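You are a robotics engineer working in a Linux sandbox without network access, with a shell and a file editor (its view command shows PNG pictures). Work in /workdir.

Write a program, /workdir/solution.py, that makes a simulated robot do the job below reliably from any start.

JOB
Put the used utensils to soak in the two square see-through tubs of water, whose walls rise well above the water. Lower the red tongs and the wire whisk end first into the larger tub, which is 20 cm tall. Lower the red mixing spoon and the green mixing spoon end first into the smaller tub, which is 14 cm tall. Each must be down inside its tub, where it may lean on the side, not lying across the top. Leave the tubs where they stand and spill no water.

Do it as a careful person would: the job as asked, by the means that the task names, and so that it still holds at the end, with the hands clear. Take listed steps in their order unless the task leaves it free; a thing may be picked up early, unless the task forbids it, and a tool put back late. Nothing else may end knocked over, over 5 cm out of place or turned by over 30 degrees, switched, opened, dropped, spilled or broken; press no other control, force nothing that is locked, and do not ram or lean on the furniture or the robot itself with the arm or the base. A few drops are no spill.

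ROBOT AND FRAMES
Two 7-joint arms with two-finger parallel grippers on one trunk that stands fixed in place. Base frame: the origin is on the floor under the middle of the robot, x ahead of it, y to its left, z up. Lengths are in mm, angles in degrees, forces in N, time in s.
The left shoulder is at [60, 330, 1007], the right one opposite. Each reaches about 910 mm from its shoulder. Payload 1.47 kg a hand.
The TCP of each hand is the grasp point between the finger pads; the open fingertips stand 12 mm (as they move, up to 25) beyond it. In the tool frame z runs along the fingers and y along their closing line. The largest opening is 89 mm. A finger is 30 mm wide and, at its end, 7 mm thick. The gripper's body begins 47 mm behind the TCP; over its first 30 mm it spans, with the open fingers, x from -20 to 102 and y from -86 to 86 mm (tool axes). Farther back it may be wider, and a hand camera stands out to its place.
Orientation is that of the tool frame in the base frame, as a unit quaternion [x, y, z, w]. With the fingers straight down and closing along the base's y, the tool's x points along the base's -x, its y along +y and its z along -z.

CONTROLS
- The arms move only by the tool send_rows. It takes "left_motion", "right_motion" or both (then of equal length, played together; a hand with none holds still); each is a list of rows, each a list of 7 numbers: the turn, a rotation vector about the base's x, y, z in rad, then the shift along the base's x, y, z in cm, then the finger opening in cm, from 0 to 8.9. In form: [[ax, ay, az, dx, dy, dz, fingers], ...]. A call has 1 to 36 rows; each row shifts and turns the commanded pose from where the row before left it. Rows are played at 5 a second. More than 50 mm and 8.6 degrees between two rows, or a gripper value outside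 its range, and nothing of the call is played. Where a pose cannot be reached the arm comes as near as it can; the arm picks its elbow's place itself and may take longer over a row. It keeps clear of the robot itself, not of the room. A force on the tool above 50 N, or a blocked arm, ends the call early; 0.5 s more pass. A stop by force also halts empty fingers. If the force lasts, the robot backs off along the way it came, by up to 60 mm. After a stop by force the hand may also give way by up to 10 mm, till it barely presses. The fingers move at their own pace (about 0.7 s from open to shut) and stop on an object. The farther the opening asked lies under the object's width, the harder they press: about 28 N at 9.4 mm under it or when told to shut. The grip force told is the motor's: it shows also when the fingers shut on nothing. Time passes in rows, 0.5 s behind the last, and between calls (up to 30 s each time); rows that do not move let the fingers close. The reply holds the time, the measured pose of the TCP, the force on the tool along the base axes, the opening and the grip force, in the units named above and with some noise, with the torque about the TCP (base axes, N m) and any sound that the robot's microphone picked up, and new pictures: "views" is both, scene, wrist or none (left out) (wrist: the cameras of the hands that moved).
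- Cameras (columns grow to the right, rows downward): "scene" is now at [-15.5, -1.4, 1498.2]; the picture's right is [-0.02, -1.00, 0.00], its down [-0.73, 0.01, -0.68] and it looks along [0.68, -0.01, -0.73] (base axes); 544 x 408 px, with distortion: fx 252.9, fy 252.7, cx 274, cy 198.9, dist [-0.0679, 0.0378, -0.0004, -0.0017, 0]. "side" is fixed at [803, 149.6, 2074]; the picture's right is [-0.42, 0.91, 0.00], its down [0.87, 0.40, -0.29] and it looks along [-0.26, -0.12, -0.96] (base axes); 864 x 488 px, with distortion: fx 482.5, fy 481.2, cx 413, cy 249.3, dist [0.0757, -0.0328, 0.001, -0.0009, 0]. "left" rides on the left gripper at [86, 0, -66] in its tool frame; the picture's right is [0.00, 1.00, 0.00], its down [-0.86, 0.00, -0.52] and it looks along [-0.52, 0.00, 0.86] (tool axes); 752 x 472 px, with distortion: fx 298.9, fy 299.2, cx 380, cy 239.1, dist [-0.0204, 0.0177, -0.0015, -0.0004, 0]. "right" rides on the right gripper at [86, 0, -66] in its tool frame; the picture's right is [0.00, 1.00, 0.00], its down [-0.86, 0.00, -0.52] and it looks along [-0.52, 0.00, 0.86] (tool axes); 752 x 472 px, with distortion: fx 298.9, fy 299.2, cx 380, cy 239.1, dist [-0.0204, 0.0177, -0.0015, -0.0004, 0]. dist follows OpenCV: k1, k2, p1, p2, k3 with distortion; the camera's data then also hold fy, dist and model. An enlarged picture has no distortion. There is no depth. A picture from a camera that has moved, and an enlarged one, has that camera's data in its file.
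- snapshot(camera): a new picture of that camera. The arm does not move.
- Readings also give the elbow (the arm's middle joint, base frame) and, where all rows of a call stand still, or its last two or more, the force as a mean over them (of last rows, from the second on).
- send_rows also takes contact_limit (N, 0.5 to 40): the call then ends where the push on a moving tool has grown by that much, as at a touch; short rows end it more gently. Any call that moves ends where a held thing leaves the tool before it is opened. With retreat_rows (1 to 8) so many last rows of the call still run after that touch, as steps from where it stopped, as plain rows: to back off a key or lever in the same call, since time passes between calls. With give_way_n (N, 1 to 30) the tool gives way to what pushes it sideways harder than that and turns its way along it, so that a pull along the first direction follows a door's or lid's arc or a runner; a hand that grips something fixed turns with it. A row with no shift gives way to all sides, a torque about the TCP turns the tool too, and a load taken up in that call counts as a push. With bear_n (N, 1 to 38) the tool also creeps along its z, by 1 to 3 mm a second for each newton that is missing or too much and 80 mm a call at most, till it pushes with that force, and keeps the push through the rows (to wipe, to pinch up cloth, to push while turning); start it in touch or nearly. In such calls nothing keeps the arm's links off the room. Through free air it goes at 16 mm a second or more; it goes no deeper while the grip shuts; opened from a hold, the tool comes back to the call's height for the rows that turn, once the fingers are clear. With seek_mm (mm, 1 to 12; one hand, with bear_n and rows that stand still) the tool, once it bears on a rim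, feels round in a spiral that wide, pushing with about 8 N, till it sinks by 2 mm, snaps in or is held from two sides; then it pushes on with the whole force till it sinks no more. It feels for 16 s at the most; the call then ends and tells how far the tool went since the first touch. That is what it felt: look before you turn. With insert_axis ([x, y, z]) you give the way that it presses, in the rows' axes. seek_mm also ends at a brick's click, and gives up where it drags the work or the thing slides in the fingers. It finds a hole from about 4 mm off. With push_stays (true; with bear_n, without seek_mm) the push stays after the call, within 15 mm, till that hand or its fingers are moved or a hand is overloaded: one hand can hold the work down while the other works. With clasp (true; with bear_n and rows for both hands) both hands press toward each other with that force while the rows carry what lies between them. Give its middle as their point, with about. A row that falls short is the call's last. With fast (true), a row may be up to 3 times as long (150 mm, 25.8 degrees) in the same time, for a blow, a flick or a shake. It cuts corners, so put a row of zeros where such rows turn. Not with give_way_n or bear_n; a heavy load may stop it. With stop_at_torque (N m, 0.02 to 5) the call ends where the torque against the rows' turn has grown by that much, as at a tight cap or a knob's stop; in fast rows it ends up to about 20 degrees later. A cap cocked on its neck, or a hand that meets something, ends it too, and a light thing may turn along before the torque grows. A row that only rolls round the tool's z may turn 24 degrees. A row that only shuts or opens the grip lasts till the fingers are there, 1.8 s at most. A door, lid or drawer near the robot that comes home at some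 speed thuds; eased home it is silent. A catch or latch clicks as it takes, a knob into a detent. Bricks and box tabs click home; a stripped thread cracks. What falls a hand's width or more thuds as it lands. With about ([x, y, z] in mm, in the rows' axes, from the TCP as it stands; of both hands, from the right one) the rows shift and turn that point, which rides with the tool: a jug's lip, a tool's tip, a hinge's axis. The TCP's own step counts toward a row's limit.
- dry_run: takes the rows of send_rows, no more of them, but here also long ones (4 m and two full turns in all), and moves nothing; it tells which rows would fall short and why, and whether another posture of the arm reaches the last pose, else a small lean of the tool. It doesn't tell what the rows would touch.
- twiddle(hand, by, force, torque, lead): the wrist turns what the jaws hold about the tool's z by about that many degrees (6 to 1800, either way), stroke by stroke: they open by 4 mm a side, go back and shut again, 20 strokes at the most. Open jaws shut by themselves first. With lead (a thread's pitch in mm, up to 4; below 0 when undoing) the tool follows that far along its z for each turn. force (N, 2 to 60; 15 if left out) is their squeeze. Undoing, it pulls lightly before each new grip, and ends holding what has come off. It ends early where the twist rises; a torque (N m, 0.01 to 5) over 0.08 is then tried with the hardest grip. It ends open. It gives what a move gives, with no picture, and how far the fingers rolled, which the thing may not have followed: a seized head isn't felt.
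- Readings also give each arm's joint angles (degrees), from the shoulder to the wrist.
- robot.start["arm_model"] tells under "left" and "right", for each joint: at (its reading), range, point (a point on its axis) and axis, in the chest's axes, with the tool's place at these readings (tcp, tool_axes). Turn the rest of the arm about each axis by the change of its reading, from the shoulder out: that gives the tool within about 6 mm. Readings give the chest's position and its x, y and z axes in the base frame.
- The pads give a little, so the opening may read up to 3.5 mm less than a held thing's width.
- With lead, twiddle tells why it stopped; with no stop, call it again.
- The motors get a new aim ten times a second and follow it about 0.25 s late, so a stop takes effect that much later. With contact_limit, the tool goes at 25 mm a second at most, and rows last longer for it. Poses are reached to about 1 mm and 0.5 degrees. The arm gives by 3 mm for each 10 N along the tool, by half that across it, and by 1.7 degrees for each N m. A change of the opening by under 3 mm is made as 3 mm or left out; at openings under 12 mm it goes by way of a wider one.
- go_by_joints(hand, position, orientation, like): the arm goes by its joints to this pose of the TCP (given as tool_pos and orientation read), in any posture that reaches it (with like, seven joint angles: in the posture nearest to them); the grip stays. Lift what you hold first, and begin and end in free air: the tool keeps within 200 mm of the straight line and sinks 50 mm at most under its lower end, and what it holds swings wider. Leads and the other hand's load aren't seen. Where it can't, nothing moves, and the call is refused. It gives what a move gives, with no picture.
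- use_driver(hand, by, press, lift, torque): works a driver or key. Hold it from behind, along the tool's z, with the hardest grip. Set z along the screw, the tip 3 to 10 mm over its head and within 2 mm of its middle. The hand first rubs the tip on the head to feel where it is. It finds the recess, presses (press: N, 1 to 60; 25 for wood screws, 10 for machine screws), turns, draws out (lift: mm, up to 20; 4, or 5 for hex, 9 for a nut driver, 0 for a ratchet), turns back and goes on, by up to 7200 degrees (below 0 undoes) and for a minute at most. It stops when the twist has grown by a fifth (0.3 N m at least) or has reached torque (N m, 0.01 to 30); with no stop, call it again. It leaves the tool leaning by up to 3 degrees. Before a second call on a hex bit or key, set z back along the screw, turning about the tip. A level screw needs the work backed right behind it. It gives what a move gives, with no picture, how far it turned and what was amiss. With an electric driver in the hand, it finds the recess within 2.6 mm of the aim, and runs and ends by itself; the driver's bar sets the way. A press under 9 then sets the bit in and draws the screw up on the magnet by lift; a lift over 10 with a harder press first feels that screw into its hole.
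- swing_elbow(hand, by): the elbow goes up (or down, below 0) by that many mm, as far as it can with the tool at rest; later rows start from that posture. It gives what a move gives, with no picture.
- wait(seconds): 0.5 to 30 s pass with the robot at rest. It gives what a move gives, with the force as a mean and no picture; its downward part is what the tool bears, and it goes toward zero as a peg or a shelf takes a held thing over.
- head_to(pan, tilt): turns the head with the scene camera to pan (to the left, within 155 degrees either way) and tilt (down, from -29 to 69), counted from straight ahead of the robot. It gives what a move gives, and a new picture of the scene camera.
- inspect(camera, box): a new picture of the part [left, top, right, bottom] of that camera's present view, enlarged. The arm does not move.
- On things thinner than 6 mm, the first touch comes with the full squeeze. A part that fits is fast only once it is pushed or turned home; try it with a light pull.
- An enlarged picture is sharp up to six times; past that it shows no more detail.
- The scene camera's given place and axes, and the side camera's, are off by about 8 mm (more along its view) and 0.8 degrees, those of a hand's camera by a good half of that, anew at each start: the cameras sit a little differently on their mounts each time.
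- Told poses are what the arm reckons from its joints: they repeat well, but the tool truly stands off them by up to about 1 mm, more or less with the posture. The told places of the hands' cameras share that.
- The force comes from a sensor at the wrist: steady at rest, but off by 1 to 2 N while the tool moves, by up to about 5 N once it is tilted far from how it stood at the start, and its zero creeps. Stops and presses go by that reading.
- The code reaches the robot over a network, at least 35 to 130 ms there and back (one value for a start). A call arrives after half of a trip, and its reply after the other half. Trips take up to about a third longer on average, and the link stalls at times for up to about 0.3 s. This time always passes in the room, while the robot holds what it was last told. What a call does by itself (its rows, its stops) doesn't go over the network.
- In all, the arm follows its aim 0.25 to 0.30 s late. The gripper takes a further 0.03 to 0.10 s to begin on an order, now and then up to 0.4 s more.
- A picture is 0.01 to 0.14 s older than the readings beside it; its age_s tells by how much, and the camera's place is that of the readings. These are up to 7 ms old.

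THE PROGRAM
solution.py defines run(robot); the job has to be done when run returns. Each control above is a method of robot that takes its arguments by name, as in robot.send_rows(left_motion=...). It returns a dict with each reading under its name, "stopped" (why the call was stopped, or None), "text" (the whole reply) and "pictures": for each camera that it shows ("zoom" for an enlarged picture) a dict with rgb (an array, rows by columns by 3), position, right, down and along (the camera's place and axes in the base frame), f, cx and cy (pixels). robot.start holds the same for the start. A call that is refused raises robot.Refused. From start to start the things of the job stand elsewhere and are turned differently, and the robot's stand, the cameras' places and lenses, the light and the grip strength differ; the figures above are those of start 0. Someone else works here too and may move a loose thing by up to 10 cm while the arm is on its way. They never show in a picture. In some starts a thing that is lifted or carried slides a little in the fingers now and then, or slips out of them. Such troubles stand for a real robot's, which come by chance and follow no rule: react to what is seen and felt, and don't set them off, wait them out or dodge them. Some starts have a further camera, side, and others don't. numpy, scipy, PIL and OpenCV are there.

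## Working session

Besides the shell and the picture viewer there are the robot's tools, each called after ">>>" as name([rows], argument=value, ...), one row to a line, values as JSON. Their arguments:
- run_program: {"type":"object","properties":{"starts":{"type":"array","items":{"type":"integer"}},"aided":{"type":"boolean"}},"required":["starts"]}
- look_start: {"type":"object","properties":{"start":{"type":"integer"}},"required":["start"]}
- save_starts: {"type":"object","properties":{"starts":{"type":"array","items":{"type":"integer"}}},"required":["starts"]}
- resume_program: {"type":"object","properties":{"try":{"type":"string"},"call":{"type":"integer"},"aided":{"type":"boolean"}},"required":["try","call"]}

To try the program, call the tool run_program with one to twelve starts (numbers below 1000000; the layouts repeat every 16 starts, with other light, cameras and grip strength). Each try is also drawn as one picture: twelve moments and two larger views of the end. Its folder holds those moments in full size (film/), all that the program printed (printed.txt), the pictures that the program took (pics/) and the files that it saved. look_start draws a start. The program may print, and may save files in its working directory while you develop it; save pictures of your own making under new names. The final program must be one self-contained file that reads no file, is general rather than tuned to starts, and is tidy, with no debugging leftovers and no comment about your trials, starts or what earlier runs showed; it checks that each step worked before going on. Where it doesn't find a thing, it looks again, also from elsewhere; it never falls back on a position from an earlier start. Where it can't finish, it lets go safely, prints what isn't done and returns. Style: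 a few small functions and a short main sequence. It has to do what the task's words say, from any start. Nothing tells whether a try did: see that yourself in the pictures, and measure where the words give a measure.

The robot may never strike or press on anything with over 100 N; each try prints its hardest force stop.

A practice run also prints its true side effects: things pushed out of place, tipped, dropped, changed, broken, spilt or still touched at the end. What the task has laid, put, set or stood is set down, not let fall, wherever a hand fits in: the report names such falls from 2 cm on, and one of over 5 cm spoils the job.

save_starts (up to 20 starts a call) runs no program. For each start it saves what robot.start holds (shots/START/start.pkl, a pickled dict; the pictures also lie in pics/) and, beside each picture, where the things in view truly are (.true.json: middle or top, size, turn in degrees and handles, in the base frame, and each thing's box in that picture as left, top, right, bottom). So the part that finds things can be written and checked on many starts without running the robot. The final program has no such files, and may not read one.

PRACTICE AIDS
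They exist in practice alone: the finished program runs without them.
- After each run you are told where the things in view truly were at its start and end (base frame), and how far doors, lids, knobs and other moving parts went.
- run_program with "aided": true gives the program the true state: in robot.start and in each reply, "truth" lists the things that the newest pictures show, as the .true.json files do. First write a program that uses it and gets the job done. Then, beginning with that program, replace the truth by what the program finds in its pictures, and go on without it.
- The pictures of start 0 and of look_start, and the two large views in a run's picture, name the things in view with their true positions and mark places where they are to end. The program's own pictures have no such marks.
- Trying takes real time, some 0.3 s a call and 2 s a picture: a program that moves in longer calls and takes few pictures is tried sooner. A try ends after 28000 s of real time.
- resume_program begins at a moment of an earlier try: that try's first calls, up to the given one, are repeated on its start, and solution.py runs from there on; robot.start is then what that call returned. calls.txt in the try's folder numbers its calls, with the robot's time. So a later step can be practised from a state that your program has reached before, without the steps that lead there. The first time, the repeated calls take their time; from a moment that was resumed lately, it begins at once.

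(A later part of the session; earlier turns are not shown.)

```bash
cd /workdir && wc -l src/*.py && cat mk.py && cat src/a_geo.py
```

```text
  171 src/a_geo.py
  275 src/b_vis.py
  154 src/c_arm.py
  309 src/d_plan.py
  118 src/e_move.py
  307 src/f_job.py
 1334 total
import sys,json
parts=[open(f'src/{n}.py').read() for n in sys.argv[2].split(',')] if len(sys.argv)>2 else None
import glob
src=''.join(parts or [open(f).read() for f in sorted(glob.glob('src/*.py'))])
x=sys.argv[1]
if x=='final': open('solution.py','w').write(src.rstrip()+'\n')
else: open('solution.py','w').write(src+'\n'+open('harness.py').read()+open('aid.py').read()+'LAY='+open('layouts.json').read()+'\n'+open(x).read())
"""Stand four utensils, working end down, in two tubs of water.

Poses are 4x4 matrices in the base frame, lengths are in mm. A utensil's frame lies under the
end of its handle with x toward the working end; a tub's frame lies under its middle.
"""
from collections import namedtuple
from contextlib import suppress
from functools import cache
from itertools import product

import cv2
import numpy as np
from scipy.optimize import least_squares, minimize
from scipy.spatial import ConvexHull, cKDTree
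from scipy.spatial.transform import Rotation
from scipy.special import softmax

RANDOM = np.random.default_rng(0)


class Trouble(Exception):
    """A step did not work."""


# ---------------------------------------------------------------- geometry

def pose(at=(0, 0, 0), axes=np.eye(3)):
    """Poses from places and rotation matrices, singly or in arrays."""
    at, axes = np.asarray(at, float), np.asarray(axes, float)
    out = np.zeros(np.broadcast_shapes(at.shape[:-1], axes.shape[:-2]) + (4, 4))
    out[..., :3, :3], out[..., :3, 3], out[..., 3, 3] = axes, at, 1
    return out


def columns(*values):
    return np.stack(np.broadcast_arrays(*values), -1)


def shift(x=0, y=0, z=0):
    return pose(columns(x, y, z))


def spin(vectors):
    """Poses turned by rotation vectors."""
    matrices = Rotation.from_rotvec(np.reshape(vectors, (-1, 3))).as_matrix()
    return pose(axes=matrices.reshape(np.shape(vectors) + (3,)))


def turn(axis, degrees):
    """Poses turned about the axis 'x', 'y' or 'z'."""
    return spin(np.radians(degrees)[..., None] * np.eye(3)["xyz".index(axis)])


def twist(start, end):
    """The rotation vectors that turn the start poses into the end poses."""
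    return Rotation.from_matrix(end[..., :3, :3] @ start[..., :3, :3].swapaxes(-1, -2)).as_rotvec()


def blend(start, end, count):
    """Paths (paths, count, 4, 4) of even steps from the start poses to the end poses."""
    part = np.linspace(0, 1, count + 1)[1:, None]
    path = spin(part * twist(start, end)[:, None]) @ start[..., None, :, :]
    path[..., :3, 3] = start[..., None, :3, 3] + part * (end - start)[:, None, :3, 3]
    return path


def carry(frame, points):
    """Points (..., n, 3) given in a frame (..., 4, 4), in the frame's parent."""
    return points @ frame[..., :3, :3].swapaxes(-1, -2) + frame[..., None, :3, 3]


def placed(frame, balls):
    """Balls (x, y, z, radius) given in a frame, in the frame's parent."""
    centres = carry(frame, balls[..., :3])
    return np.concatenate([centres, np.broadcast_to(balls[..., 3:], centres.shape[:-1] + (1,))], -1)


def bottom(balls):
    return (balls[..., 2] - balls[..., 3]).min(-1)


def norm(vectors):
    return np.linalg.norm(vectors, axis=-1)


def unit(vectors):
    return vectors / norm(vectors)[..., None]


def grid(*values):
    """All combinations of the values, one array for each list given."""
    return [axis.ravel() for axis in np.meshgrid(*values, indexing="ij")]


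def chain(*nodes, step=12):
    """Balls strung along a line through the nodes."""
    nodes = np.array(nodes, float)
    run = np.r_[0, np.cumsum(norm(np.diff(nodes[:, :3], axis=0)))]
    places = np.linspace(0, run[-1], int(run[-1] / step) + 2)
    return np.stack([np.interp(places, run, column) for column in nodes.T], 1)


def square_distance(xy, half, corner=30):
    """Signed distance from the outline of a square with round corners."""
    over = np.abs(xy) - np.asarray(half - corner)[..., None]
    return norm(over.clip(0)) + over.max(-1).clip(None, 0) - corner


# ---------------------------------------------------------------- the things

# weight is in N; balance is measured from the handle's end, and so is grip: where the hold may begin, and
# where it ends for soaking, for sliding, and for sliding at need. roll is the hand's lean to the side.
Utensil = namedtuple("Utensil", "tub cue length weight balance grip roll strokes")
# foot, rim and water are half widths; level is the water's depth.
Tub = namedtuple("Tub", "height foot rim water level")

TONGS = [[(7, 0, 22, 7), (18, 0, 22, 8)],
         [(38, -8, 15, 3.5), (275, -33, 15, 3.5)], [(38, 8, 15, 3.5), (275, 33, 15, 3.5)]]
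TONGS_ON_SIDE = [[(7, 0, 14, 5), (22, 0, 15, 7)],
                 [(46, 0, 8, 10), (174, 0, 5, 11)], [(238, 0, 4, 11), (263, 0, 4, 15)],
                 [(46, 0, 27, 10), (174, 0, 53, 11)], [(238, 0, 64, 11), (263, 0, 69, 15)]]
WHISK = [[(11, 0, 12, 11.5), (116, 0, 19, 8.5)], [(130, 0, 20, 6), (240, 0, 28, 31), (266, 0, 29, 27)]]
SPOON = [[(9, 0, 4, 11.5), (130, 0, 14, 6.5), (184, 0, 11, 5.5)],
         [(198, 0, 11, 16), (220, 0, 11, 26), (243, 0, 11, 17)]]
UTENSILS = {"tongs": Utensil("large tub", "red", 278, 1.5, 140, (48, 80, 180, 210), 13, TONGS),
            "tipped tongs": Utensil("large tub", "red", 278, 1.5, 140, (52, 80, 120, 130), 13, TONGS_ON_SIDE),
            "whisk": Utensil("large tub", "wire", 293, 1.3, 195, (38, 70, 115, 260), 14, WHISK),
            "red spoon": Utensil("small tub", "red", 260, 0.9, 125, (60, 100, 175, 230), 7, SPOON),
            "green spoon": Utensil("small tub", "green", 260, 0.9, 125, (60, 100, 175, 230), 7, SPOON)}
JOB = {"large tub": ("tongs", "whisk"), "small tub": ("red spoon", "green spoon")}
TUBS = {"large tub": Tub(200, 76, 85, 77.5, 55), "small tub": Tub(140, 66, 75, 70.5, 45)}


def guises(name):
    """The names of a thing for each way in which it can lie."""
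    return ("tongs", "tipped tongs") if "tongs" in name else (name,)


def balls_of(name, step=12):
    return np.vstack([chain(*stroke, step=step) for stroke in UTENSILS[name].strokes])


def section(name, along):
    """How far a utensil's parts lie aside, how high, and their radius, so far from the handle's end."""
    balls = np.abs(balls_of(name, step=3))
    weights = softmax(-((np.asarray(along)[..., None] - balls[:, 0]) / 4) ** 2, axis=-1)
    return np.moveaxis(weights @ balls[:, 1:], -1, 0)


def held_shape(name):
    """Balls along a utensil in the hand: one line, but for the two thin arms of tongs held by their edges."""
    if name == "tipped tongs":
        return balls_of(name, step=6) * (1, 1, 1, 0.4)
    along = np.arange(0, UTENSILS[name].length, 6)
    return columns(along, 0, *section(name, along)[1:])


def spine(name, along):
    """Frames on a utensil's centre line, so far from the handle's end."""
    return shift(along, 0, section(name, along)[1])


def middle_of(name, frame):
    return (frame if name in TUBS else frame @ shift(UTENSILS[name].length / 2))[:3, 3]


def head_of(name):
    """The frame in the middle of a utensil's working end."""
    return spine(name, UTENSILS[name].length - 25)
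```

```bash
cd /workdir && cat src/d_plan.py
```

```text
# ---------------------------------------------------------------- planning

HOVER, OVER_RIM = 120, 35
ALL_ROLLS = (-2.4, -1.8, -1, 0, 1, 1.8, 2.4)
GYRATION = 85  # the radius about its balance at which the table's friction acts on a utensil
# act is "soak", "slide" or "nudge"; hold is the tool's pose in the utensil's frame; joints is the posture
# over it; path is the way of that frame.
Plan = namedtuple("Plan", "cost name act arm opening hold joints path")
NO_PLAN = Plan(np.inf, *[None] * 7)


def cramped(room, wish, least):
    """A cost for having less room than wished for; endless under the least that will do."""
    return np.where(room < least, np.inf, ((wish - room).clip(0) / (wish - least)) ** 2)


def draw(costs, count):
    """Indices drawn at random, the cheap ones most often."""
    if not np.isfinite(costs).any():
        raise Trouble("there is no way to do it")
    odds = np.exp(costs.min() - costs)
    return RANDOM.choice(len(costs), count, p=odds / odds.sum())


def sweep(arm, joints, paths, opening, name):
    """Follow paths of tool poses from postures: the last postures, and the costs of the worst steps."""
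    joints, worst = np.broadcast_to(joints, (len(paths), 7)).copy(), np.zeros(len(paths))
    for tools in paths.swapaxes(0, 1):
        live = np.isfinite(worst)
        if live.any():
            moved, reached = arm.inverse(tools[live], joints[live])
            cost = (off_middle(moved) ** 12).sum(1) + (np.abs(moved - joints[live]).max(1) / 0.7) ** 4
            cost += cramped(arm.rooms(moved, np.broadcast_to(opening, len(paths))[live], name), 28, 9)
            joints[live], worst[live] = moved, np.where(reached, np.maximum(worst[live], cost), np.inf)
    return joints, worst


def reach_costs(arm, tools):
    """Rough costs of reaching tool poses, by the wrist's distance from the shoulder."""
    wrist = norm(tools[:, :3, 3] - 240 * tools[:, :3, 2] - arm.points[1])
    return cramped(np.minimum(wrist - 300, 720 - wrist), 60, 0)


def rises(tools, heights):
    """Paths upward from tool poses, in the plane between the fingers."""
    up = unit(np.eye(3)[2] - tools[..., :3, 1] * tools[..., 2:3, 1])
    return pose(columns(heights) * up[..., None, :]) @ tools[..., None, :, :]


def grasps(name, places, tilts, rolls=(-1, 0, 1)):
    """Holds that pinch a utensil just over the table, the openings for them, and their costs."""
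    utensil = UTENSILS[name]
    along, tilt, roll, flip = grid(places, tilts, rolls, (0, 180))
    aside, _, radius = section(name, along + np.c_[[-15, 15]])
    openings = (2 * (aside + radius).max(0) + 28).clip(0, OPEN)
    holds = spine(name, along) @ turn("x", roll * utensil.roll) @ turn("y", 180 - tilt) @ turn("z", flip)
    lowest = np.min([carry(holds, fingertips(width))[..., 2] for width in (22, 44, openings)], (0, 2))
    sink, slant = (1 - lowest) / holds[:, 2, 2], np.radians(np.abs(tilt))
    bite = (sink + fingertips(22)[0, 2]) * np.cos(slant) + 15 * np.sin(slant)
    bite -= aside.mean(0) * np.sin(np.radians(np.abs(roll) * utensil.roll))
    costs = np.where(tilt < 0, tilt / 12, (tilt - 15) / 45) ** 2 + roll ** 2 + cramped(bite, 5, 2.5)
    costs += (utensil.weight * (along - utensil.balance) / 200) ** 2 + 3 * (along > utensil.grip[2])
    return holds @ shift(z=sink), openings, costs


def picks(arm, name, tools, openings):
    """Postures at grasping tool poses and over them, and the costs of picking there."""
    low, reached = arm.inverse(tools)
    high, costs = sweep(arm, low, rises(tools, np.linspace(0, HOVER, 4)), openings, name)
    return low, high, np.where(reached, costs, np.inf)


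def leanings(name, inset, rolls):
    """Poses in its tub's frame of a utensil that stands on the floor and passes so far from the rim."""
    tub = TUBS[UTENSILS[name].tub]
    x, y, side, roll = grid(*[np.linspace(-1, 1, 7) * (tub.foot - inset - 6)] * 2,
                            np.radians(np.arange(0, 360, 15)), rolls)
    way = columns(np.cos(side), np.sin(side), 0)
    rim = way * (tub.rim - inset) / np.abs(way).max(1, keepdims=True) ** 0.75
    down = unit(columns(x, y, 25 - tub.height) - rim)
    across = unit(np.cross(down, way))
    outward = ((down * way).sum(1) < -0.15) & (np.abs(np.cross(down, way)[:, 2]) < 0.25)
    frames = pose(columns(x, y, 0), columns(down, across, np.cross(down, across)))
    frames = (frames @ turn("x", roll) @ np.linalg.inv(head_of(name)))[outward]
    return shift(z=4 - bottom(placed(frames, balls_of(name)))) @ frames


def stands(world, name):
    return world.poses[UTENSILS[name].tub] @ leanings(name, 28, np.arange(0, 360, 15))


def stand_costs(world, name, frames):
    """The costs of the room on the way down to these poses; in the large tub, keep to one wall."""
    heights = np.linspace(0, TUBS[UTENSILS[name].tub].height, 6)
    balls = placed(shift(z=heights) @ frames[:, None], balls_of(name, 18))
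    costs = cramped(world.room(balls, UTENSILS).min((1, 2)), 22, 7)
    costs += cramped(world.room(balls, [name]).min((1, 2)), 12, -10)
    return costs + (UTENSILS[name].tub == "large tub") * (norm(frames[:, :2, 0]) / 0.35) ** 2


def release_costs(arm, name, frames, holds, openings):
    """The costs of letting go at these poses: the hand's room, its reach, and the twist on the grip."""
    tools, utensil = frames @ holds, UTENSILS[name]
    lever = (frames @ spine(name, utensil.balance) - tools)[:, :3, 3]
    torque = utensil.weight * np.cross(lever, tools[:, :3, 1])[:, 2]
    costs = cramped(arm.world.hand_room(tools, openings, [name, arm.side]), 28, 10) + (torque / 70) ** 4
    return costs + reach_costs(arm, tools) + cramped(-tools[:, 2, 2], 0.3, 0)


def over_rim(name, frames):
    return shift(z=TUBS[UTENSILS[name].tub].height + OVER_RIM) @ frames


def retreats(tools):
    """Tool paths back from a utensil that was let go, and upward."""
    back = tools @ shift(z=-70)
    return np.stack([tools @ shift(z=-35), back, shift(z=60) @ back], -3)


def lowerings(name, tools):
    """Tool paths from over the rim down to these poses, and away again."""
    over = over_rim(name, tools)
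    return np.concatenate([over[:, None], blend(over, tools, 4), retreats(tools)], 1)


def raisings(arm, name, frames):
    """Paths of a utensil: tipped up about its working end, lifted, and carried to over these poses.

    The whisk would swing in the fingers, so the table bears its head until it is upright.
    """
    world, head, count = arm.world, head_of(name), len(frames)
    start, end = world.poses[name] @ head, over_rim(name, frames) @ head
    first = shift(z=RANDOM.choice([0] if name == "whisk" else [20, 20, 120, 220], count)) @ start
    swing = arm.bearing(start[:3, 3]) - arm.bearing(end[:, :3, 3])
    swing = np.degrees(swing) * RANDOM.uniform(0, 1.5, count) + RANDOM.normal(0, 25, count)
    rising = blend(first, pose(first[:, :3, 3], (turn("z", swing) @ end)[:, :3, :3]), 10)
    sunk = world.table - bottom(placed(rising @ np.linalg.inv(head), balls_of(name)))
    rising = shift(z=sunk.clip(0) + np.linspace(1, 10, 10)) @ rising
    high = shift(z=RANDOM.choice([0, 0, 50, 100], count)) @ end
    lifted = shift(z=high[:, 2, 3] - rising[:, -1, 2, 3]) @ rising[:, -1]
    legs = [blend(start, first, 3), rising, blend(rising[:, -1], lifted, 3), blend(lifted, high, 6), end[:, None]]
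    return np.concatenate(legs, 1) @ np.linalg.inv(head)


def load_costs(world, name, paths):
    """The costs of the room that a carried utensil has along its paths."""
    room = world.room(placed(paths, balls_of(name, 20)), [name]).min(2)
    at_first = world.room(placed(world.poses[name], balls_of(name, 20)), [name]).min()
    return cramped(room, 30, min(8, at_first - 3)).mean(1) * 2


def plan_soak(arm, name):
    """The cheapest way found for an arm to take a utensil from the table to over its tub."""
    world = arm.world
    holds, openings, costs = grasps(name, np.linspace(*UTENSILS[name].grip[:2], 5), np.arange(-15, 46, 5))
    low, high, pick_costs = picks(arm, name, world.poses[name] @ holds, openings)
    hold = draw((costs + pick_costs) / 2, 9000)
    frames = RANDOM.permutation(stands(world, name))[:2500]
    in_tub = stand_costs(world, name, frames)
    stand = draw(in_tub / 2, len(hold))
    costs = (costs + pick_costs)[hold] + in_tub[stand]
    costs += release_costs(arm, name, frames[stand], holds[hold], openings[hold])
    tried = np.unique(draw(costs / 2, 1500))
    tools = frames[stand[tried]] @ holds[hold[tried]]
    reached = arm.inverse(tools)[1] & arm.inverse(over_rim(name, tools))[1]
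    tried = tried[draw(np.where(reached, costs[tried] / 2, np.inf), 700)]
    hold, frames, costs = hold[tried], frames[stand[tried]], costs[tried]
    paths = raisings(arm, name, frames)
    tools = np.concatenate([paths @ holds[hold, None], lowerings(name, frames @ holds[hold])], 1)
    costs += load_costs(world, name, paths) + sweep(arm, low[hold], tools, openings[hold], name)[1]
    best = costs.argmin()
    hold = hold[best]
    return Plan(costs[best], name, "soak", arm, openings[hold], holds[hold], high[hold], paths[best])


def plan_lowering(plan, hold, shunned):
    """The pose in its tub for a utensil that hangs over it, with its head away from shunned poses."""
    arm, name, head = plan.arm, plan.name, head_of(plan.name)
    frames = stands(arm.world, name)
    costs = (norm(twist(arm.at, frames @ hold)) / 0.6) ** 2
    for frame in shunned:
        costs += cramped(norm(((frames - frame) @ head)[:, :2, 3]), 50, 15)
    tried = costs.argsort()[:2000]
    frames, costs = frames[tried], costs[tried]
    costs += stand_costs(arm.world, name, frames) + release_costs(arm, name, frames, hold, plan.opening)
    tried = costs.argsort()[:300]
    frames, costs = frames[tried], costs[tried]
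    tools = np.concatenate([blend(arm.at, over_rim(name, frames @ hold), 3), lowerings(name, frames @ hold)], 1)
    costs += sweep(arm, arm.joints, tools, plan.opening, name)[1]
    if not np.isfinite(costs.min()):
        raise Trouble("there is no way down into the tub")
    return frames[costs.argmin()]


def spots(arm, name, count=1500):
    """Poses on the table near a utensil, and the costs of its lying there."""
    world, middle = arm.world, shift(UTENSILS[name].length / 2)
    x, y, yaw = RANDOM.normal(0, (110, 110, 70), (count, 3)).T
    frames = world.poses[name] @ middle @ shift(x, y) @ turn("z", yaw) @ np.linalg.inv(middle)
    costs = cramped(-world.overhang(frames), 20, -10) + np.hypot(x, y) / 300 + np.abs(yaw) / 200
    costs += cramped(world.room(placed(frames, balls_of(name)), [name]).min(1), 60, 15)
    frames, costs = frames[np.isfinite(costs)], costs[np.isfinite(costs)]
    holds, openings, _ = grasps(name, UTENSILS[name].grip[:1], (25,), (0,))
    ease = [picks(arm, name, frames @ hold, openings[0] + 30)[2].clip(0, 3) for hold in holds]
    return frames, costs + np.min(ease, 0) + np.mean(ease, 0) / 3


def plan_slide(arm, name):
    """A way to move a utensil over the table to where it is easier to take; the cost includes that."""
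    world, start, utensil = arm.world, arm.world.poses[name], UTENSILS[name]
    holds, openings, costs = grasps(name, np.arange(*utensil.grip[::3], 12.5), np.arange(-60, 46, 7.5), ALL_ROLLS)
    low, high, pick_costs = picks(arm, name, start @ holds, openings)
    ends, end_costs = spots(arm, name)
    hold, end = draw(costs + pick_costs, 500), draw(end_costs, 500)
    balanced = utensil.weight * np.abs(holds[hold, 0, 3] - utensil.balance) < 50
    lift = shift(z=np.where(balanced, RANDOM.choice([6, 80], len(hold)), 6))
    grip = shift(holds[hold, 0, 3])
    across = blend(lift @ start @ grip, lift @ ends[end] @ grip, 10) @ np.linalg.inv(grip)[:, None]
    paths = np.concatenate([(lift @ start)[:, None], across, ends[end, None]], 1)
    tools = np.concatenate([paths @ holds[hold, None], rises(ends[end] @ holds[hold], (40, 80))], 1)
    costs = (costs + pick_costs)[hold] + load_costs(world, name, paths)
    costs += sweep(arm, low[hold], tools, openings[hold], name)[1]
    costs += cramped(-world.overhang(paths).max(1), 0, min(-30, -10 - world.overhang(start)))
    plans = [NO_PLAN]
    for i in (costs + end_costs[end]).argsort()[:3]:
        world.poses[name] = ends[end[i]]
        cost = costs[i] / 3 + min(best_plan(plan_soak, [arm], name).cost, 10 + end_costs[end[i]])
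        plans.append(Plan(cost, name, "slide", arm, openings[hold[i]], holds[hold[i]], high[hold[i]], paths[i]))
    world.poses[name] = start
    return min(plans, key=lambda plan: plan.cost)


def nudges(name, count):
    """Random pushes across a utensil, in its frame: the tool's pose, its shift, the utensil's end pose, the cost."""
    utensil = UTENSILS[name]
    along, gap, far, yaw = RANDOM.uniform((12, 8, 30, 0), (utensil.length - 12, 50, 100, 360), (count, 4)).T
    way, lean = RANDOM.choice([-1, 1], count), RANDOM.uniform(-1, 1, (count, 3)) * (1, 1, 0)
    aside, height, radius = section(name, along)
    tools = spin(lean) @ turn("z", yaw) @ turn("y", 180)
    tips = carry(tools, fingertips(0))
    beside = shift(along, -way * (aside + radius + gap), RANDOM.uniform(2, 0.7 * height))
    tools = beside @ pose(-tips[range(count), tips[..., 2].argmin(1)]) @ tools
    lever = along - utensil.balance
    rate = way * far / (lever ** 2 + GYRATION ** 2)
    ends = shift(utensil.balance, rate * GYRATION ** 2) @ turn("z", np.degrees(rate * lever)) @ shift(-utensil.balance)
    return tools, shift(y=way * (gap + far)), ends, norm(lean) ** 2 + gap / 50


def lying_costs(arm, name, frames):
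    """Rough costs of a utensil's lying at these poses: far from an arm, near other things, or off the table."""
    reach = norm((frames @ shift(UTENSILS[name].balance))[:, :3, 3] - arm.points[1])
    room = arm.world.room(placed(frames, balls_of(name, 30)), [name, arm.side])
    costs = 12 * (cramped(1000 - reach, 300, 0) + cramped(room, 110, -60).mean(1))
    return costs + cramped(-arm.world.overhang(frames), 20, -10)


def pinch_costs(arm, name, frames):
    """How hard it is to pinch a utensil that lies at these poses."""
    holds, openings, _ = grasps(name, np.linspace(*UTENSILS[name].grip[::2], 3), (-20, 20))
    costs = picks(arm, name, (frames[:, None] @ holds).reshape(-1, 4, 4), np.tile(openings + 10, len(frames)))[2]
    costs = costs.clip(0, 8).reshape(len(frames), -1)
    return costs.min(1) + costs.mean(1) + lying_costs(arm, name, frames)


def plan_nudge(arm, name):
    """A push with the shut fingers that makes a utensil easier to pinch."""
    world, start = arm.world, arm.world.poses[name]
    holds, pushes, ends, costs = nudges(name, 60000)
    costs += reach_costs(arm, start @ holds)
    tried = np.unique(draw(costs / 2, 20000))
    holds, pushes, ends, costs = holds[tried], pushes[tried], start @ ends[tried], costs[tried]
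    costs += cramped(world.hand_room(start @ holds, 0, [arm.side]), 12, 4) + lying_costs(arm, name, ends)
    tried = np.unique(draw(costs / 2, 1500))
    holds, ends, paths = holds[tried], ends[tried], blend(start, start @ pushes[tried], 5)
    low, high, pick_costs = picks(arm, name, start @ holds, 0)
    tools = np.concatenate([paths @ holds[:, None], rises(paths[:, -1] @ holds, (40, 80))], 1)
    costs = costs[tried] + pick_costs + sweep(arm, low, tools, 0, name)[1]
    tried = np.unique(draw(costs / 2, 60))
    after = pinch_costs(arm, name, ends[tried])
    costs = np.where(after < pinch_costs(arm, name, start[None]) - 0.5, costs[tried] + after, np.inf)
    best = tried[costs.argmin()]
    return Plan(costs.min(), name, "nudge", arm, 0, holds[best], high[best], paths[best])


def best_plan(planner, arms, name):
    plans = [NO_PLAN]
    for arm in arms:
        with suppress(Trouble):
            plans.append(planner(arm, name))
    return min(plans, key=lambda plan: plan.cost)


def choose_plan(arms, names, easy):
    """The first plan that is easy enough for one of these utensils, or else the cheapest.

    Only where there is none is a utensil nudged, or may the hand come close to other things.
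    """
    for margin, planners in product((4, -5), ((plan_soak, plan_slide), (plan_nudge,))):
        arms[0].world.margin, plans = margin, []
        for name, planner in product(names, planners):
            plans.append(best_plan(planner, arms, name))
            if plans[-1].cost < easy:
                break
        best = min(plans, key=lambda plan: plan.cost)
        if np.isfinite(best.cost):
            return best
    raise Trouble("there is no way to take the " + " or the ".join(names))
```

```bash
cd /workdir && cat src/e_move.py src/f_job.py
```

```text
# ---------------------------------------------------------------- moving

OUT_OF_REACH = "out of reach"


def call(robot, control, **arguments):
    try:
        return getattr(robot, control)(**arguments)
    except robot.Refused as refusal:
        raise Trouble(f"{control} was refused: {refusal}") from refusal


class Arm(Kinematics):
    """One arm with its hand: its readings and its moves."""

    def __init__(self, robot, side, world):
        super().__init__(robot.start, side)
        self.robot, self.side, self.world = robot, side, world
        self.opening, self.camera_error = OPEN, np.eye(4)
        self.note(robot.start)

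    def note(self, reply):
        """Take over the readings of a reply; tells what stopped the call early, if anything."""
        axes = Rotation.from_quat(reply[f"{self.side}_orientation"]).as_matrix()
        self.at = pose(reply[f"{self.side}_tool_pos"], axes)
        self.joints = np.radians(reply[f"{self.side}_joint angles"])
        self.width = reply[f"{self.side}_gripper_width"]
        self.hand = placed(self.at, hand_balls(self.width))
        self.world.solids[self.side] = np.vstack([self.links(self.joints[None])[1][0], self.hand])
        return reply.get("stopped") or (OUT_OF_REACH if OUT_OF_REACH in reply.get("text", "") else None)

    def rooms(self, joints, opening, name=None):
        """The least free room around the arm and the hand in each posture, one utensil left out."""
        tool, links = self.links(joints)
        but = [name, self.side]
        hand = placed(tool, hand_balls(opening))[:, ::2, None]
        own = norm(hand[..., :3] - links[:, None, :5, :3]) - hand[..., 3] - links[:, None, :5, 3]
        return np.min([self.world.hand_room(tool, opening, but), self.world.room(links, but).min(1),
                       bottom(links[:, 1:]) - self.world.table, own.min((1, 2)) + 20], 0)

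    def send(self, steps, **options):
        """Play steps (turn in rad, shift in mm); tells what stopped them early, if anything."""
        rows = [[*step[:3], *step[3:] / 10, self.opening / 10] for step in np.array(steps, float)]
        for first in range(0, len(rows), 36):
            motion = {f"{self.side}_motion": np.array(rows[first:first + 36]).tolist()}
            if stopped := self.note(call(self.robot, "send_rows", **motion, **options)):
                return stopped
        return None

    def follow(self, path, step=20, **options):
        """Move the tool through poses in even rows; tells what stopped it early, if anything."""
        starts = np.array([self.at, *path[:-1]])
        legs = np.c_[twist(starts, np.array(path)), (path - starts)[:, :3, 3]]
        counts = np.rint(np.maximum(norm(legs[:, :3]) * 280, norm(legs[:, 3:])) / step).astype(int).clip(1)
        return self.send(np.repeat(legs / counts[:, None], counts, 0), **options)

    def move(self, path, step=20):
        """Move the tool through poses, and make sure that it got to the last."""
        stopped = self.follow(path, step)
        if stopped or norm((self.at - path[-1])[:3, 3]) > 8 or norm(twist(self.at, path[-1])) > 0.06:
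            raise Trouble(f"the {self.side} hand did not get there: {stopped or OUT_OF_REACH}")

    def nearest(self, path):
        """The index of the pose in a path that the tool is nearest to."""
        return (norm((path - self.at)[:, :3, 3]) + 200 * norm(twist(self.at, path))).argmin()

    def touch(self, poses, force):
        """Go to a first pose, and slowly on to a second, until the tool meets this force; tells whether it did."""
        stopped = self.follow(poses[:1], 5, contact_limit=force + 0.5) or self.follow(poses[1:], 2, contact_limit=force)
        return stopped not in (None, OUT_OF_REACH)

    def fingers(self, opening):
        self.opening = opening
        self.send(np.zeros((3, 6)))

    def holds(self):
        return self.opening == 0 and self.width > 6

    def route(self, goal):
        """Postures that lead the empty hand to the goal posture through free air."""
        ends = np.array([self.joints, goal])
        least = min(20, self.rooms(ends, self.opening).min() - 4)
        floor = self.forward(ends)[0][:, 2, 3].min() - 100
        for count, spread in ((1, 0), (80, 0.3), (250, 0.6)):
            vias = ends[0] + [[0.3], [0.7]] * (goal - ends[0]) + RANDOM.normal(0, spread, (count, 1, 7))
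            vias = (vias + RANDOM.normal(0, spread / 2, vias.shape)).clip(JOINT_LOW, JOINT_HIGH)
            nodes = np.concatenate([np.tile(ends[0], (count, 1, 1)), vias, np.tile(goal, (count, 1, 1))], 1)
            legs = np.diff(nodes, axis=1)
            steps = (nodes[:, :3, None] + columns(np.linspace(0.05, 0.95, 10)) * legs[:, :, None]).reshape(-1, 7)
            room = np.minimum(self.rooms(steps, self.opening), self.forward(steps)[0][:, 2, 3] - floor)
            tight = cramped(room, 70, least).reshape(count, -1).mean(1)
            best = (6 * tight + norm(legs).sum(1) / 3).argmin()
            if tight[best] < (0.15 if spread < 0.5 else np.inf):
                return nodes[best, 1:] if spread else ends[1:]
        raise Trouble(f"there is no free way for the {self.side} arm")

    def travel(self, goal):
        """Go to a posture by the joints, in pieces short enough to keep to the route."""
        for node in self.route(goal):
            for joints in np.linspace(self.joints, node, int(np.abs(node - self.joints).max() / 1.2) + 2)[1:]:
                tool = self.forward(joints[None])[0][0]
                reply = call(self.robot, "go_by_joints", hand=self.side, position=tool[:3, 3].tolist(),
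                             orientation=Rotation.from_matrix(tool[:3, :3]).as_quat().tolist(),
                             like=np.degrees(joints).tolist())
                if stopped := self.note(reply):
                    raise Trouble(f"the {self.side} arm was stopped: {stopped}")

    def park(self):
        """Go aside, out of the other arm's way, with the camera toward the middle of the table."""
        if np.abs(self.joints - PARKED).max() > 0.15:
            self.travel(PARKED)

    def snapshot(self):
        picture = call(self.robot, "snapshot", camera=self.side)["pictures"][self.side]
        known = {"side": self.side, "fingers": self.hand[:FINGER_BALLS], "scenery": self.world.scenery()}
        return remounted(picture, self.camera_error) | known


# ---------------------------------------------------------------- finding things

VIEWPOINTS = [(480, 700), (660, 600), (700, 330), (520, 130), (720, -80), (680, -400), (480, -330)]
EYE_HEIGHT = 400
GOOD_MATCH = {"red": 0.42, "green": 0.42, "water": 0.42, "wire": 0.6}


def look_down(arms, place):
    """A picture from a hand's camera that looks straight down from as near over a place as it gets."""
    arm, idle = sorted(arms, key=lambda arm: norm(place[:2] - arm.points[0, :2]))
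    idle.park()
    offsets = (RANDOM.normal(0, 1, (600, 3)) * RANDOM.uniform(0.3, 2, (600, 1))).clip((-5, -5, -1))
    eyes = (*place[:2], arm.world.table + EYE_HEIGHT) + 50 * offsets
    cameras = pose(eyes) @ turn("z", RANDOM.uniform(0, 360, len(eyes))) @ turn("x", 180) @ shift(y=50)
    joints, reached = arm.inverse(cameras @ np.linalg.inv(CAMERA))
    costs = norm(offsets) ** 2 + (off_middle(joints) ** 12).sum(1) + norm(joints - arm.joints) / 3
    costs += cramped(arm.rooms(joints, OPEN), 80, 40)
    arm.travel(joints[draw(np.where(reached, 10 * costs, np.inf), 1)[0]])
    return arm.snapshot()


def survey(arms):
    return [look_down(arms, np.array(place)) for place in VIEWPOINTS]


def likely_places(arms, name):
    """Where to look for a thing: where it was last, then where new surveys of the table suggest."""
    world = arms[0].world
    yield from [middle_of(guise, world.poses[guise]) for guise in guises(name) if guise in world.poses]
    for _ in range(2):
        pictures = survey(arms)
        allowed = well_seen(pictures, world)
        for _ in range(3):
            place = middle_of(*recognise(name, pictures, world, allowed)[:2])
            allowed &= ~near(place, 130)
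            yield place


def is_there(name, picture, world, frame, score):
    """Whether a match is good, is no better as another thing, and, for a utensil, lies outside the tubs."""
    if score < GOOD_MATCH[cue_of(name)]:
        return False
    covered = footprint(name, frame)
    for rival in UTENSILS | TUBS:
        if rival not in guises(name) and cue_of(rival) == cue_of(name):
            other, other_score, _ = locate(rival, [picture], world, near(middle_of(name, frame), 110))
            if other_score > score + 0.04 and (cKDTree(footprint(rival, other)).query(covered)[0] < 10).mean() > 0.4:
                return False
    return name in TUBS or all(norm(covered - world.poses[tub][:2, 3]).min() > TUBS[tub].foot - 15 for tub in TUBS)


def find(arms, name):
    """Look for a thing on the table and note its pose; returns the name for the way it lies, if it was found."""
    world = arms[0].world
    for place in likely_places(arms, name):
        for _ in range(3):
            picture = look_down(arms, place)
            guise, frame, score, shown = recognise(name, [picture], world, near(place, 130))
            if not is_there(guise, picture, world, frame, score):
                break
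            place, last = middle_of(guise, frame), place
            if shown > 0.85 and norm(place[:2] - last[:2]) < 80:
                world.found(guise, frame)
                return guise
    print(f"no {name} to be seen on the table")
    return None


def still_there(arms, tub):
    """Whether a tub is seen where it stood, be it half hidden by a utensil in it."""
    stood = arms[0].world.poses[tub]
    frame, score, _ = refine(tub, [look_down(arms, stood[:3, 3])], stood)
    return score > 0.3 and norm((frame - stood)[:3, 3]) < 10


def get_bearings(arms):
    """Find the table, the errors of the hands' cameras, the things of the job and what else stands there."""
    world, pictures = arms[0].world, survey(arms)
    world.set_table(table_height(pictures))
    for name in ("green spoon", "red spoon", "tongs"):
        world.poses[name] = locate(name, pictures, world, well_seen(pictures, world))[0]
    errors, height = calibrate(pictures, world)
    world.set_table(height)
    for arm in arms:
        arm.camera_error = errors[arm.side]
    pictures = [remounted(picture, errors[picture["side"]]) for picture in pictures]
    allowed = well_seen(pictures, world)
    for name in sorted(TUBS, key=lambda name: -locate(name, pictures, world, allowed)[1]):
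        world.poses[name] = locate(name, pictures, world, allowed)[0]
        allowed &= ~near(world.poses[name][:3, 3], 100)
    if not all(find(arms, name) for name in TUBS):
        raise Trouble("it is not safe to work without knowing where both tubs stand")
    world.poses["whisk"] = locate("whisk", pictures, world, allowed)[0]
    for name in sum(JOB.values(), ()):
        find(arms, name)
    world.clutter = clutter(pictures, world)


class Watch:
    """Close views of a tub and the air over it, from the head and from the hand that is idle."""

    def __init__(self, idle, name, head_view):
        self.robot, self.world, self.name, self.tub = idle.robot, idle.world, name, UTENSILS[name].tub
        middle, self.boxes = self.world.poses[self.tub][:3, 3] + (0, 0, TUBS[self.tub].height + 30), {}
        hand_view = taken_from(self.robot.start["pictures"][idle.side], idle.at @ CAMERA)
        for camera, view in (("scene", head_view), (idle.side, hand_view)):
            size = np.array(view["rgb"].shape[1::-1])
            half = (250 * pixels_per_mm(view, middle) * size / size[1]).clip(20, size / 2)
            centre = np.clip(project(view, middle), half, size - half)
            self.boxes[camera] = np.r_[centre - half, centre + half].astype(int).tolist()
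        self.before = self.pictures()

    def pictures(self):
        return [call(self.robot, "inspect", camera=camera, box=box)["pictures"]["zoom"]
                for camera, box in self.boxes.items()]

    def changes(self):
        """Views of what is new, after making sure that the tub still stands where it stood."""
        pairs = list(zip(self.pictures(), self.before))
        water = carry(self.world.poses[self.tub], template(self.tub, 8)[0])
        if max(likeness(*pair, water) for pair in pairs) < 0.25:
            raise Trouble(f"the {self.tub} is not seen where it stood")
        return [change(*pair) for pair in pairs]

    def hold(self, plan):
        """The hold after any swing or slide in the fingers; slides within the cameras' errors don't count."""
        swing, slide = grid(np.arange(-100, 101, 2), np.arange(-80, 51, 5))
        holds = shift(-slide) @ plan.hold @ shift(z=18) @ turn("y", swing) @ shift(z=-18)
        balls = held_shape(self.name)
        strings = placed(plan.arm.at @ np.linalg.inv(holds), balls)
        beyond_fingers = ramp(balls[:, 0] + slide[:, None] - plan.hold[0, 3], 20, 40)
        scores = np.array([matches(self.name, view, strings, beyond_fingers) for view in self.changes()])
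        best = (scores.mean(0) - (swing / 400) ** 2 - (slide / 250) ** 2).argmax()
        if scores[:, best].max() < 0.2:
            raise Trouble(f"the {self.name} is not seen in the hand")
        return shift(slide[best].clip(-15, 15)) @ holds[best]

    def sees_it_soaking(self):
        """Whether the utensil stands in the tub; if so, its pose is noted."""
        name = guises(self.name)[0]
        frames = self.world.poses[self.tub] @ leanings(name, 10, np.arange(0, 180, 20))
        strings = placed(frames, balls_of(name))
        scores = np.array([matches(name, change(*pair), strings) for pair in zip(self.pictures(), self.before)])
        best = scores.sum(0).argmax()
        if scores[:, best].mean() < 0.1:
            return False
        self.world.note(name, frames[best])
        return True


# ---------------------------------------------------------------- handling a utensil

def sees_handle(arm, name):
    """Whether the end of a utensil's handle lies where it should, as far as the hand's camera can tell."""
    _, height, radius = section(name, 10)
    end = carry(arm.world.poses[name], columns(np.c_[4:26:2], np.r_[-12:13:2], height + radius / 2))
    picture = halved(arm.snapshot())
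    seen, cue = (layers([picture], cue, end).max(-1).mean() for cue in ("seen", cue_of(name)))
    return seen < 0.9 or cue > 0.2


def come_down(plan, depth):
    """Bring the fingers down beside a utensil, at most so far past their aim; tells whether they touched."""
    arm, tool = plan.arm, plan.arm.world.poses[plan.name] @ plan.hold
    arm.fingers(plan.opening)
    arm.travel(plan.joints)
    arm.move(rises(tool, [70]))
    return arm.touch(rises(tool, (arm.world.table_doubt + 5, -depth)), 3)


def nudge(plan):
    """Push a utensil aside with the shut fingers."""
    arm = plan.arm
    come_down(plan, 0)
    rise = (arm.at - arm.world.poses[plan.name] @ plan.hold)[2, 3]
    if rise > arm.world.table_doubt:
        raise Trouble(f"the fingers did not come down beside the {plan.name}")
    arm.follow(shift(z=rise) @ plan.path @ plan.hold, 5, contact_limit=8)


def pinch(plan):
    """Feel for the table beside a utensil and shut the fingers on it; returns the plan for the height felt."""
    arm, name, world = plan.arm, plan.name, plan.arm.world
    touched = come_down(plan, world.table_doubt + 5 + carry(plan.hold, fingertips(plan.opening))[:, 2].min())
    rise = carry(arm.at, fingertips(arm.width))[:, 2].min() - world.table
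    if not touched or rise > world.table_doubt:
        raise Trouble(f"the fingers did not come down on the table beside the {name}")
    arm.move([shift(z=rise) @ world.poses[name] @ plan.hold])
    if name not in world.doubted and not sees_handle(arm, name):
        world.doubted.add(name)
        raise Trouble(f"the handle of the {name} is not where it was")
    arm.fingers(0)
    if not arm.holds():
        raise Trouble(f"the fingers missed the {name}")
    world.set_table(world.table + rise)
    world.table_doubt = 7
    return plan._replace(path=shift(z=rise) @ plan.path)


def lay_down(plan, path):
    """Take a held utensil along a path that ends on the table, and leave it there."""
    arm, heads = plan.arm, path @ head_of(plan.name)
    lifts = 12 - 30 * path[:, 2, 0] - (heads - heads[-1])[:, 2, 3]
    tools = shift(z=lifts.clip(0)) @ path @ plan.hold
    while len(tools) and arm.follow(tools) == OUT_OF_REACH:
        tools = tools[arm.nearest(tools) + 2:]
    if arm.holds():
        arm.follow([shift(z=-10) @ path[-1] @ plan.hold], 2, contact_limit=4)
        arm.world.poses[plan.name] = path[-1]


def lower(plan, watch):
    """Lower a held utensil into its tub until it stands on the floor, and let it go."""
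    arm, name, head = plan.arm, plan.name, head_of(plan.name)
    over, shunned, blocked = plan.path[-1], [], False
    for tries in range(10):
        if not arm.holds():
            raise Trouble(f"the {name} slipped out of the hand")
        hold = watch.hold(plan)
        if blocked or norm(((arm.at @ np.linalg.inv(hold) - over) @ head)[:3, 3]) > min(12 + 5 * tries, 22):
            over, blocked = over_rim(name, plan_lowering(plan, hold, shunned)), False
            arm.move([over @ hold])
            continue
        top, depth = arm.at, TUBS[watch.tub].height + OVER_RIM
        try:
            touched = arm.touch(shift(z=np.array([30, -25]) - depth) @ top, 2)
            blocked = not touched or (top - arm.at)[2, 3] < depth - 14 - 5 * len(shunned)
            if not blocked:
                watch.changes()
                arm.fingers(plan.opening)
                arm.world.poses[name] = shift(z=-depth) @ over
                return arm.move(retreats(arm.at))
            shunned.append(over)
        finally:
            if arm.holds():
                arm.move([top])
    raise Trouble(f"the {name} did not go down into the {watch.tub}")


def let_go(plan):
    """Open the hand and lift it clear; a utensil that is still held is first laid back where it was."""
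    arm = plan.arm
    if arm.holds():
        back = plan.path[arm.nearest(plan.path @ plan.hold)::-1]
        lay_down(plan, np.array([*back, arm.world.poses[plan.name]]))
    arm.fingers(plan.opening)
    arm.follow(rises(arm.at, [np.clip(arm.world.table + 350 - arm.at[2, 3], 0, HOVER)]))


def carry_out(plan, watch):
    """Do as planned with a utensil, and end with the hand empty and clear; tells whether all went well."""
    try:
        if plan.act == "nudge":
            nudge(plan)
        elif plan.act == "slide":
            plan = pinch(plan)
            lay_down(plan, plan.path)
            plan.arm.fingers(plan.opening)
        else:
            plan = pinch(plan)
            plan.arm.move(plan.path @ plan.hold)
            lower(plan, watch)
        return True
    except Trouble as trouble:
        print(trouble)
        return False
    finally:
        let_go(plan)


# ---------------------------------------------------------------- the job

def soak(arms, tub, head_view):
    """Put a tub's utensils into it one by one; returns those that were then seen in it."""
    names, soaking, slides = JOB[tub], {}, 0
    for _ in range(20):
        try:
            names = [guise for name in names if (guise := find(arms, name))]
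            if not names or not (still_there(arms, tub) or find(arms, tub)):
                break
            for arm in arms:
                arm.park()
            plan = choose_plan(arms, names, easy=3 + slides / 2)
            slides = 0 if plan.act == "soak" else slides + 1
            watch = Watch(next(arm for arm in arms if arm is not plan.arm), plan.name, head_view)
            went_well = carry_out(plan, watch)
            plan.arm.park()
            soaking[plan.name] = plan.act == "soak" and watch.sees_it_soaking()
            if went_well and soaking[plan.name]:
                names.remove(plan.name)
        except Trouble as trouble:
            print(trouble)
    return [guises(name)[0] for name in soaking if soaking[name] and name not in names]


def run(robot):
    world, done = World(), []
    arms = [Arm(robot, side, world) for side in ("left", "right")]
    try:
        head_view = call(robot, "head_to", pan=0, tilt=40)["pictures"]["scene"]
        get_bearings(arms)
        for tub in TUBS:
            done += soak(arms, tub, head_view)
    except Trouble as trouble:
        print(trouble)
    undone = [name for name in sum(JOB.values(), ()) if name not in done]
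    print("Not seen in their tubs: " + ", ".join(undone) if undone else "All four utensils are soaking.")
```

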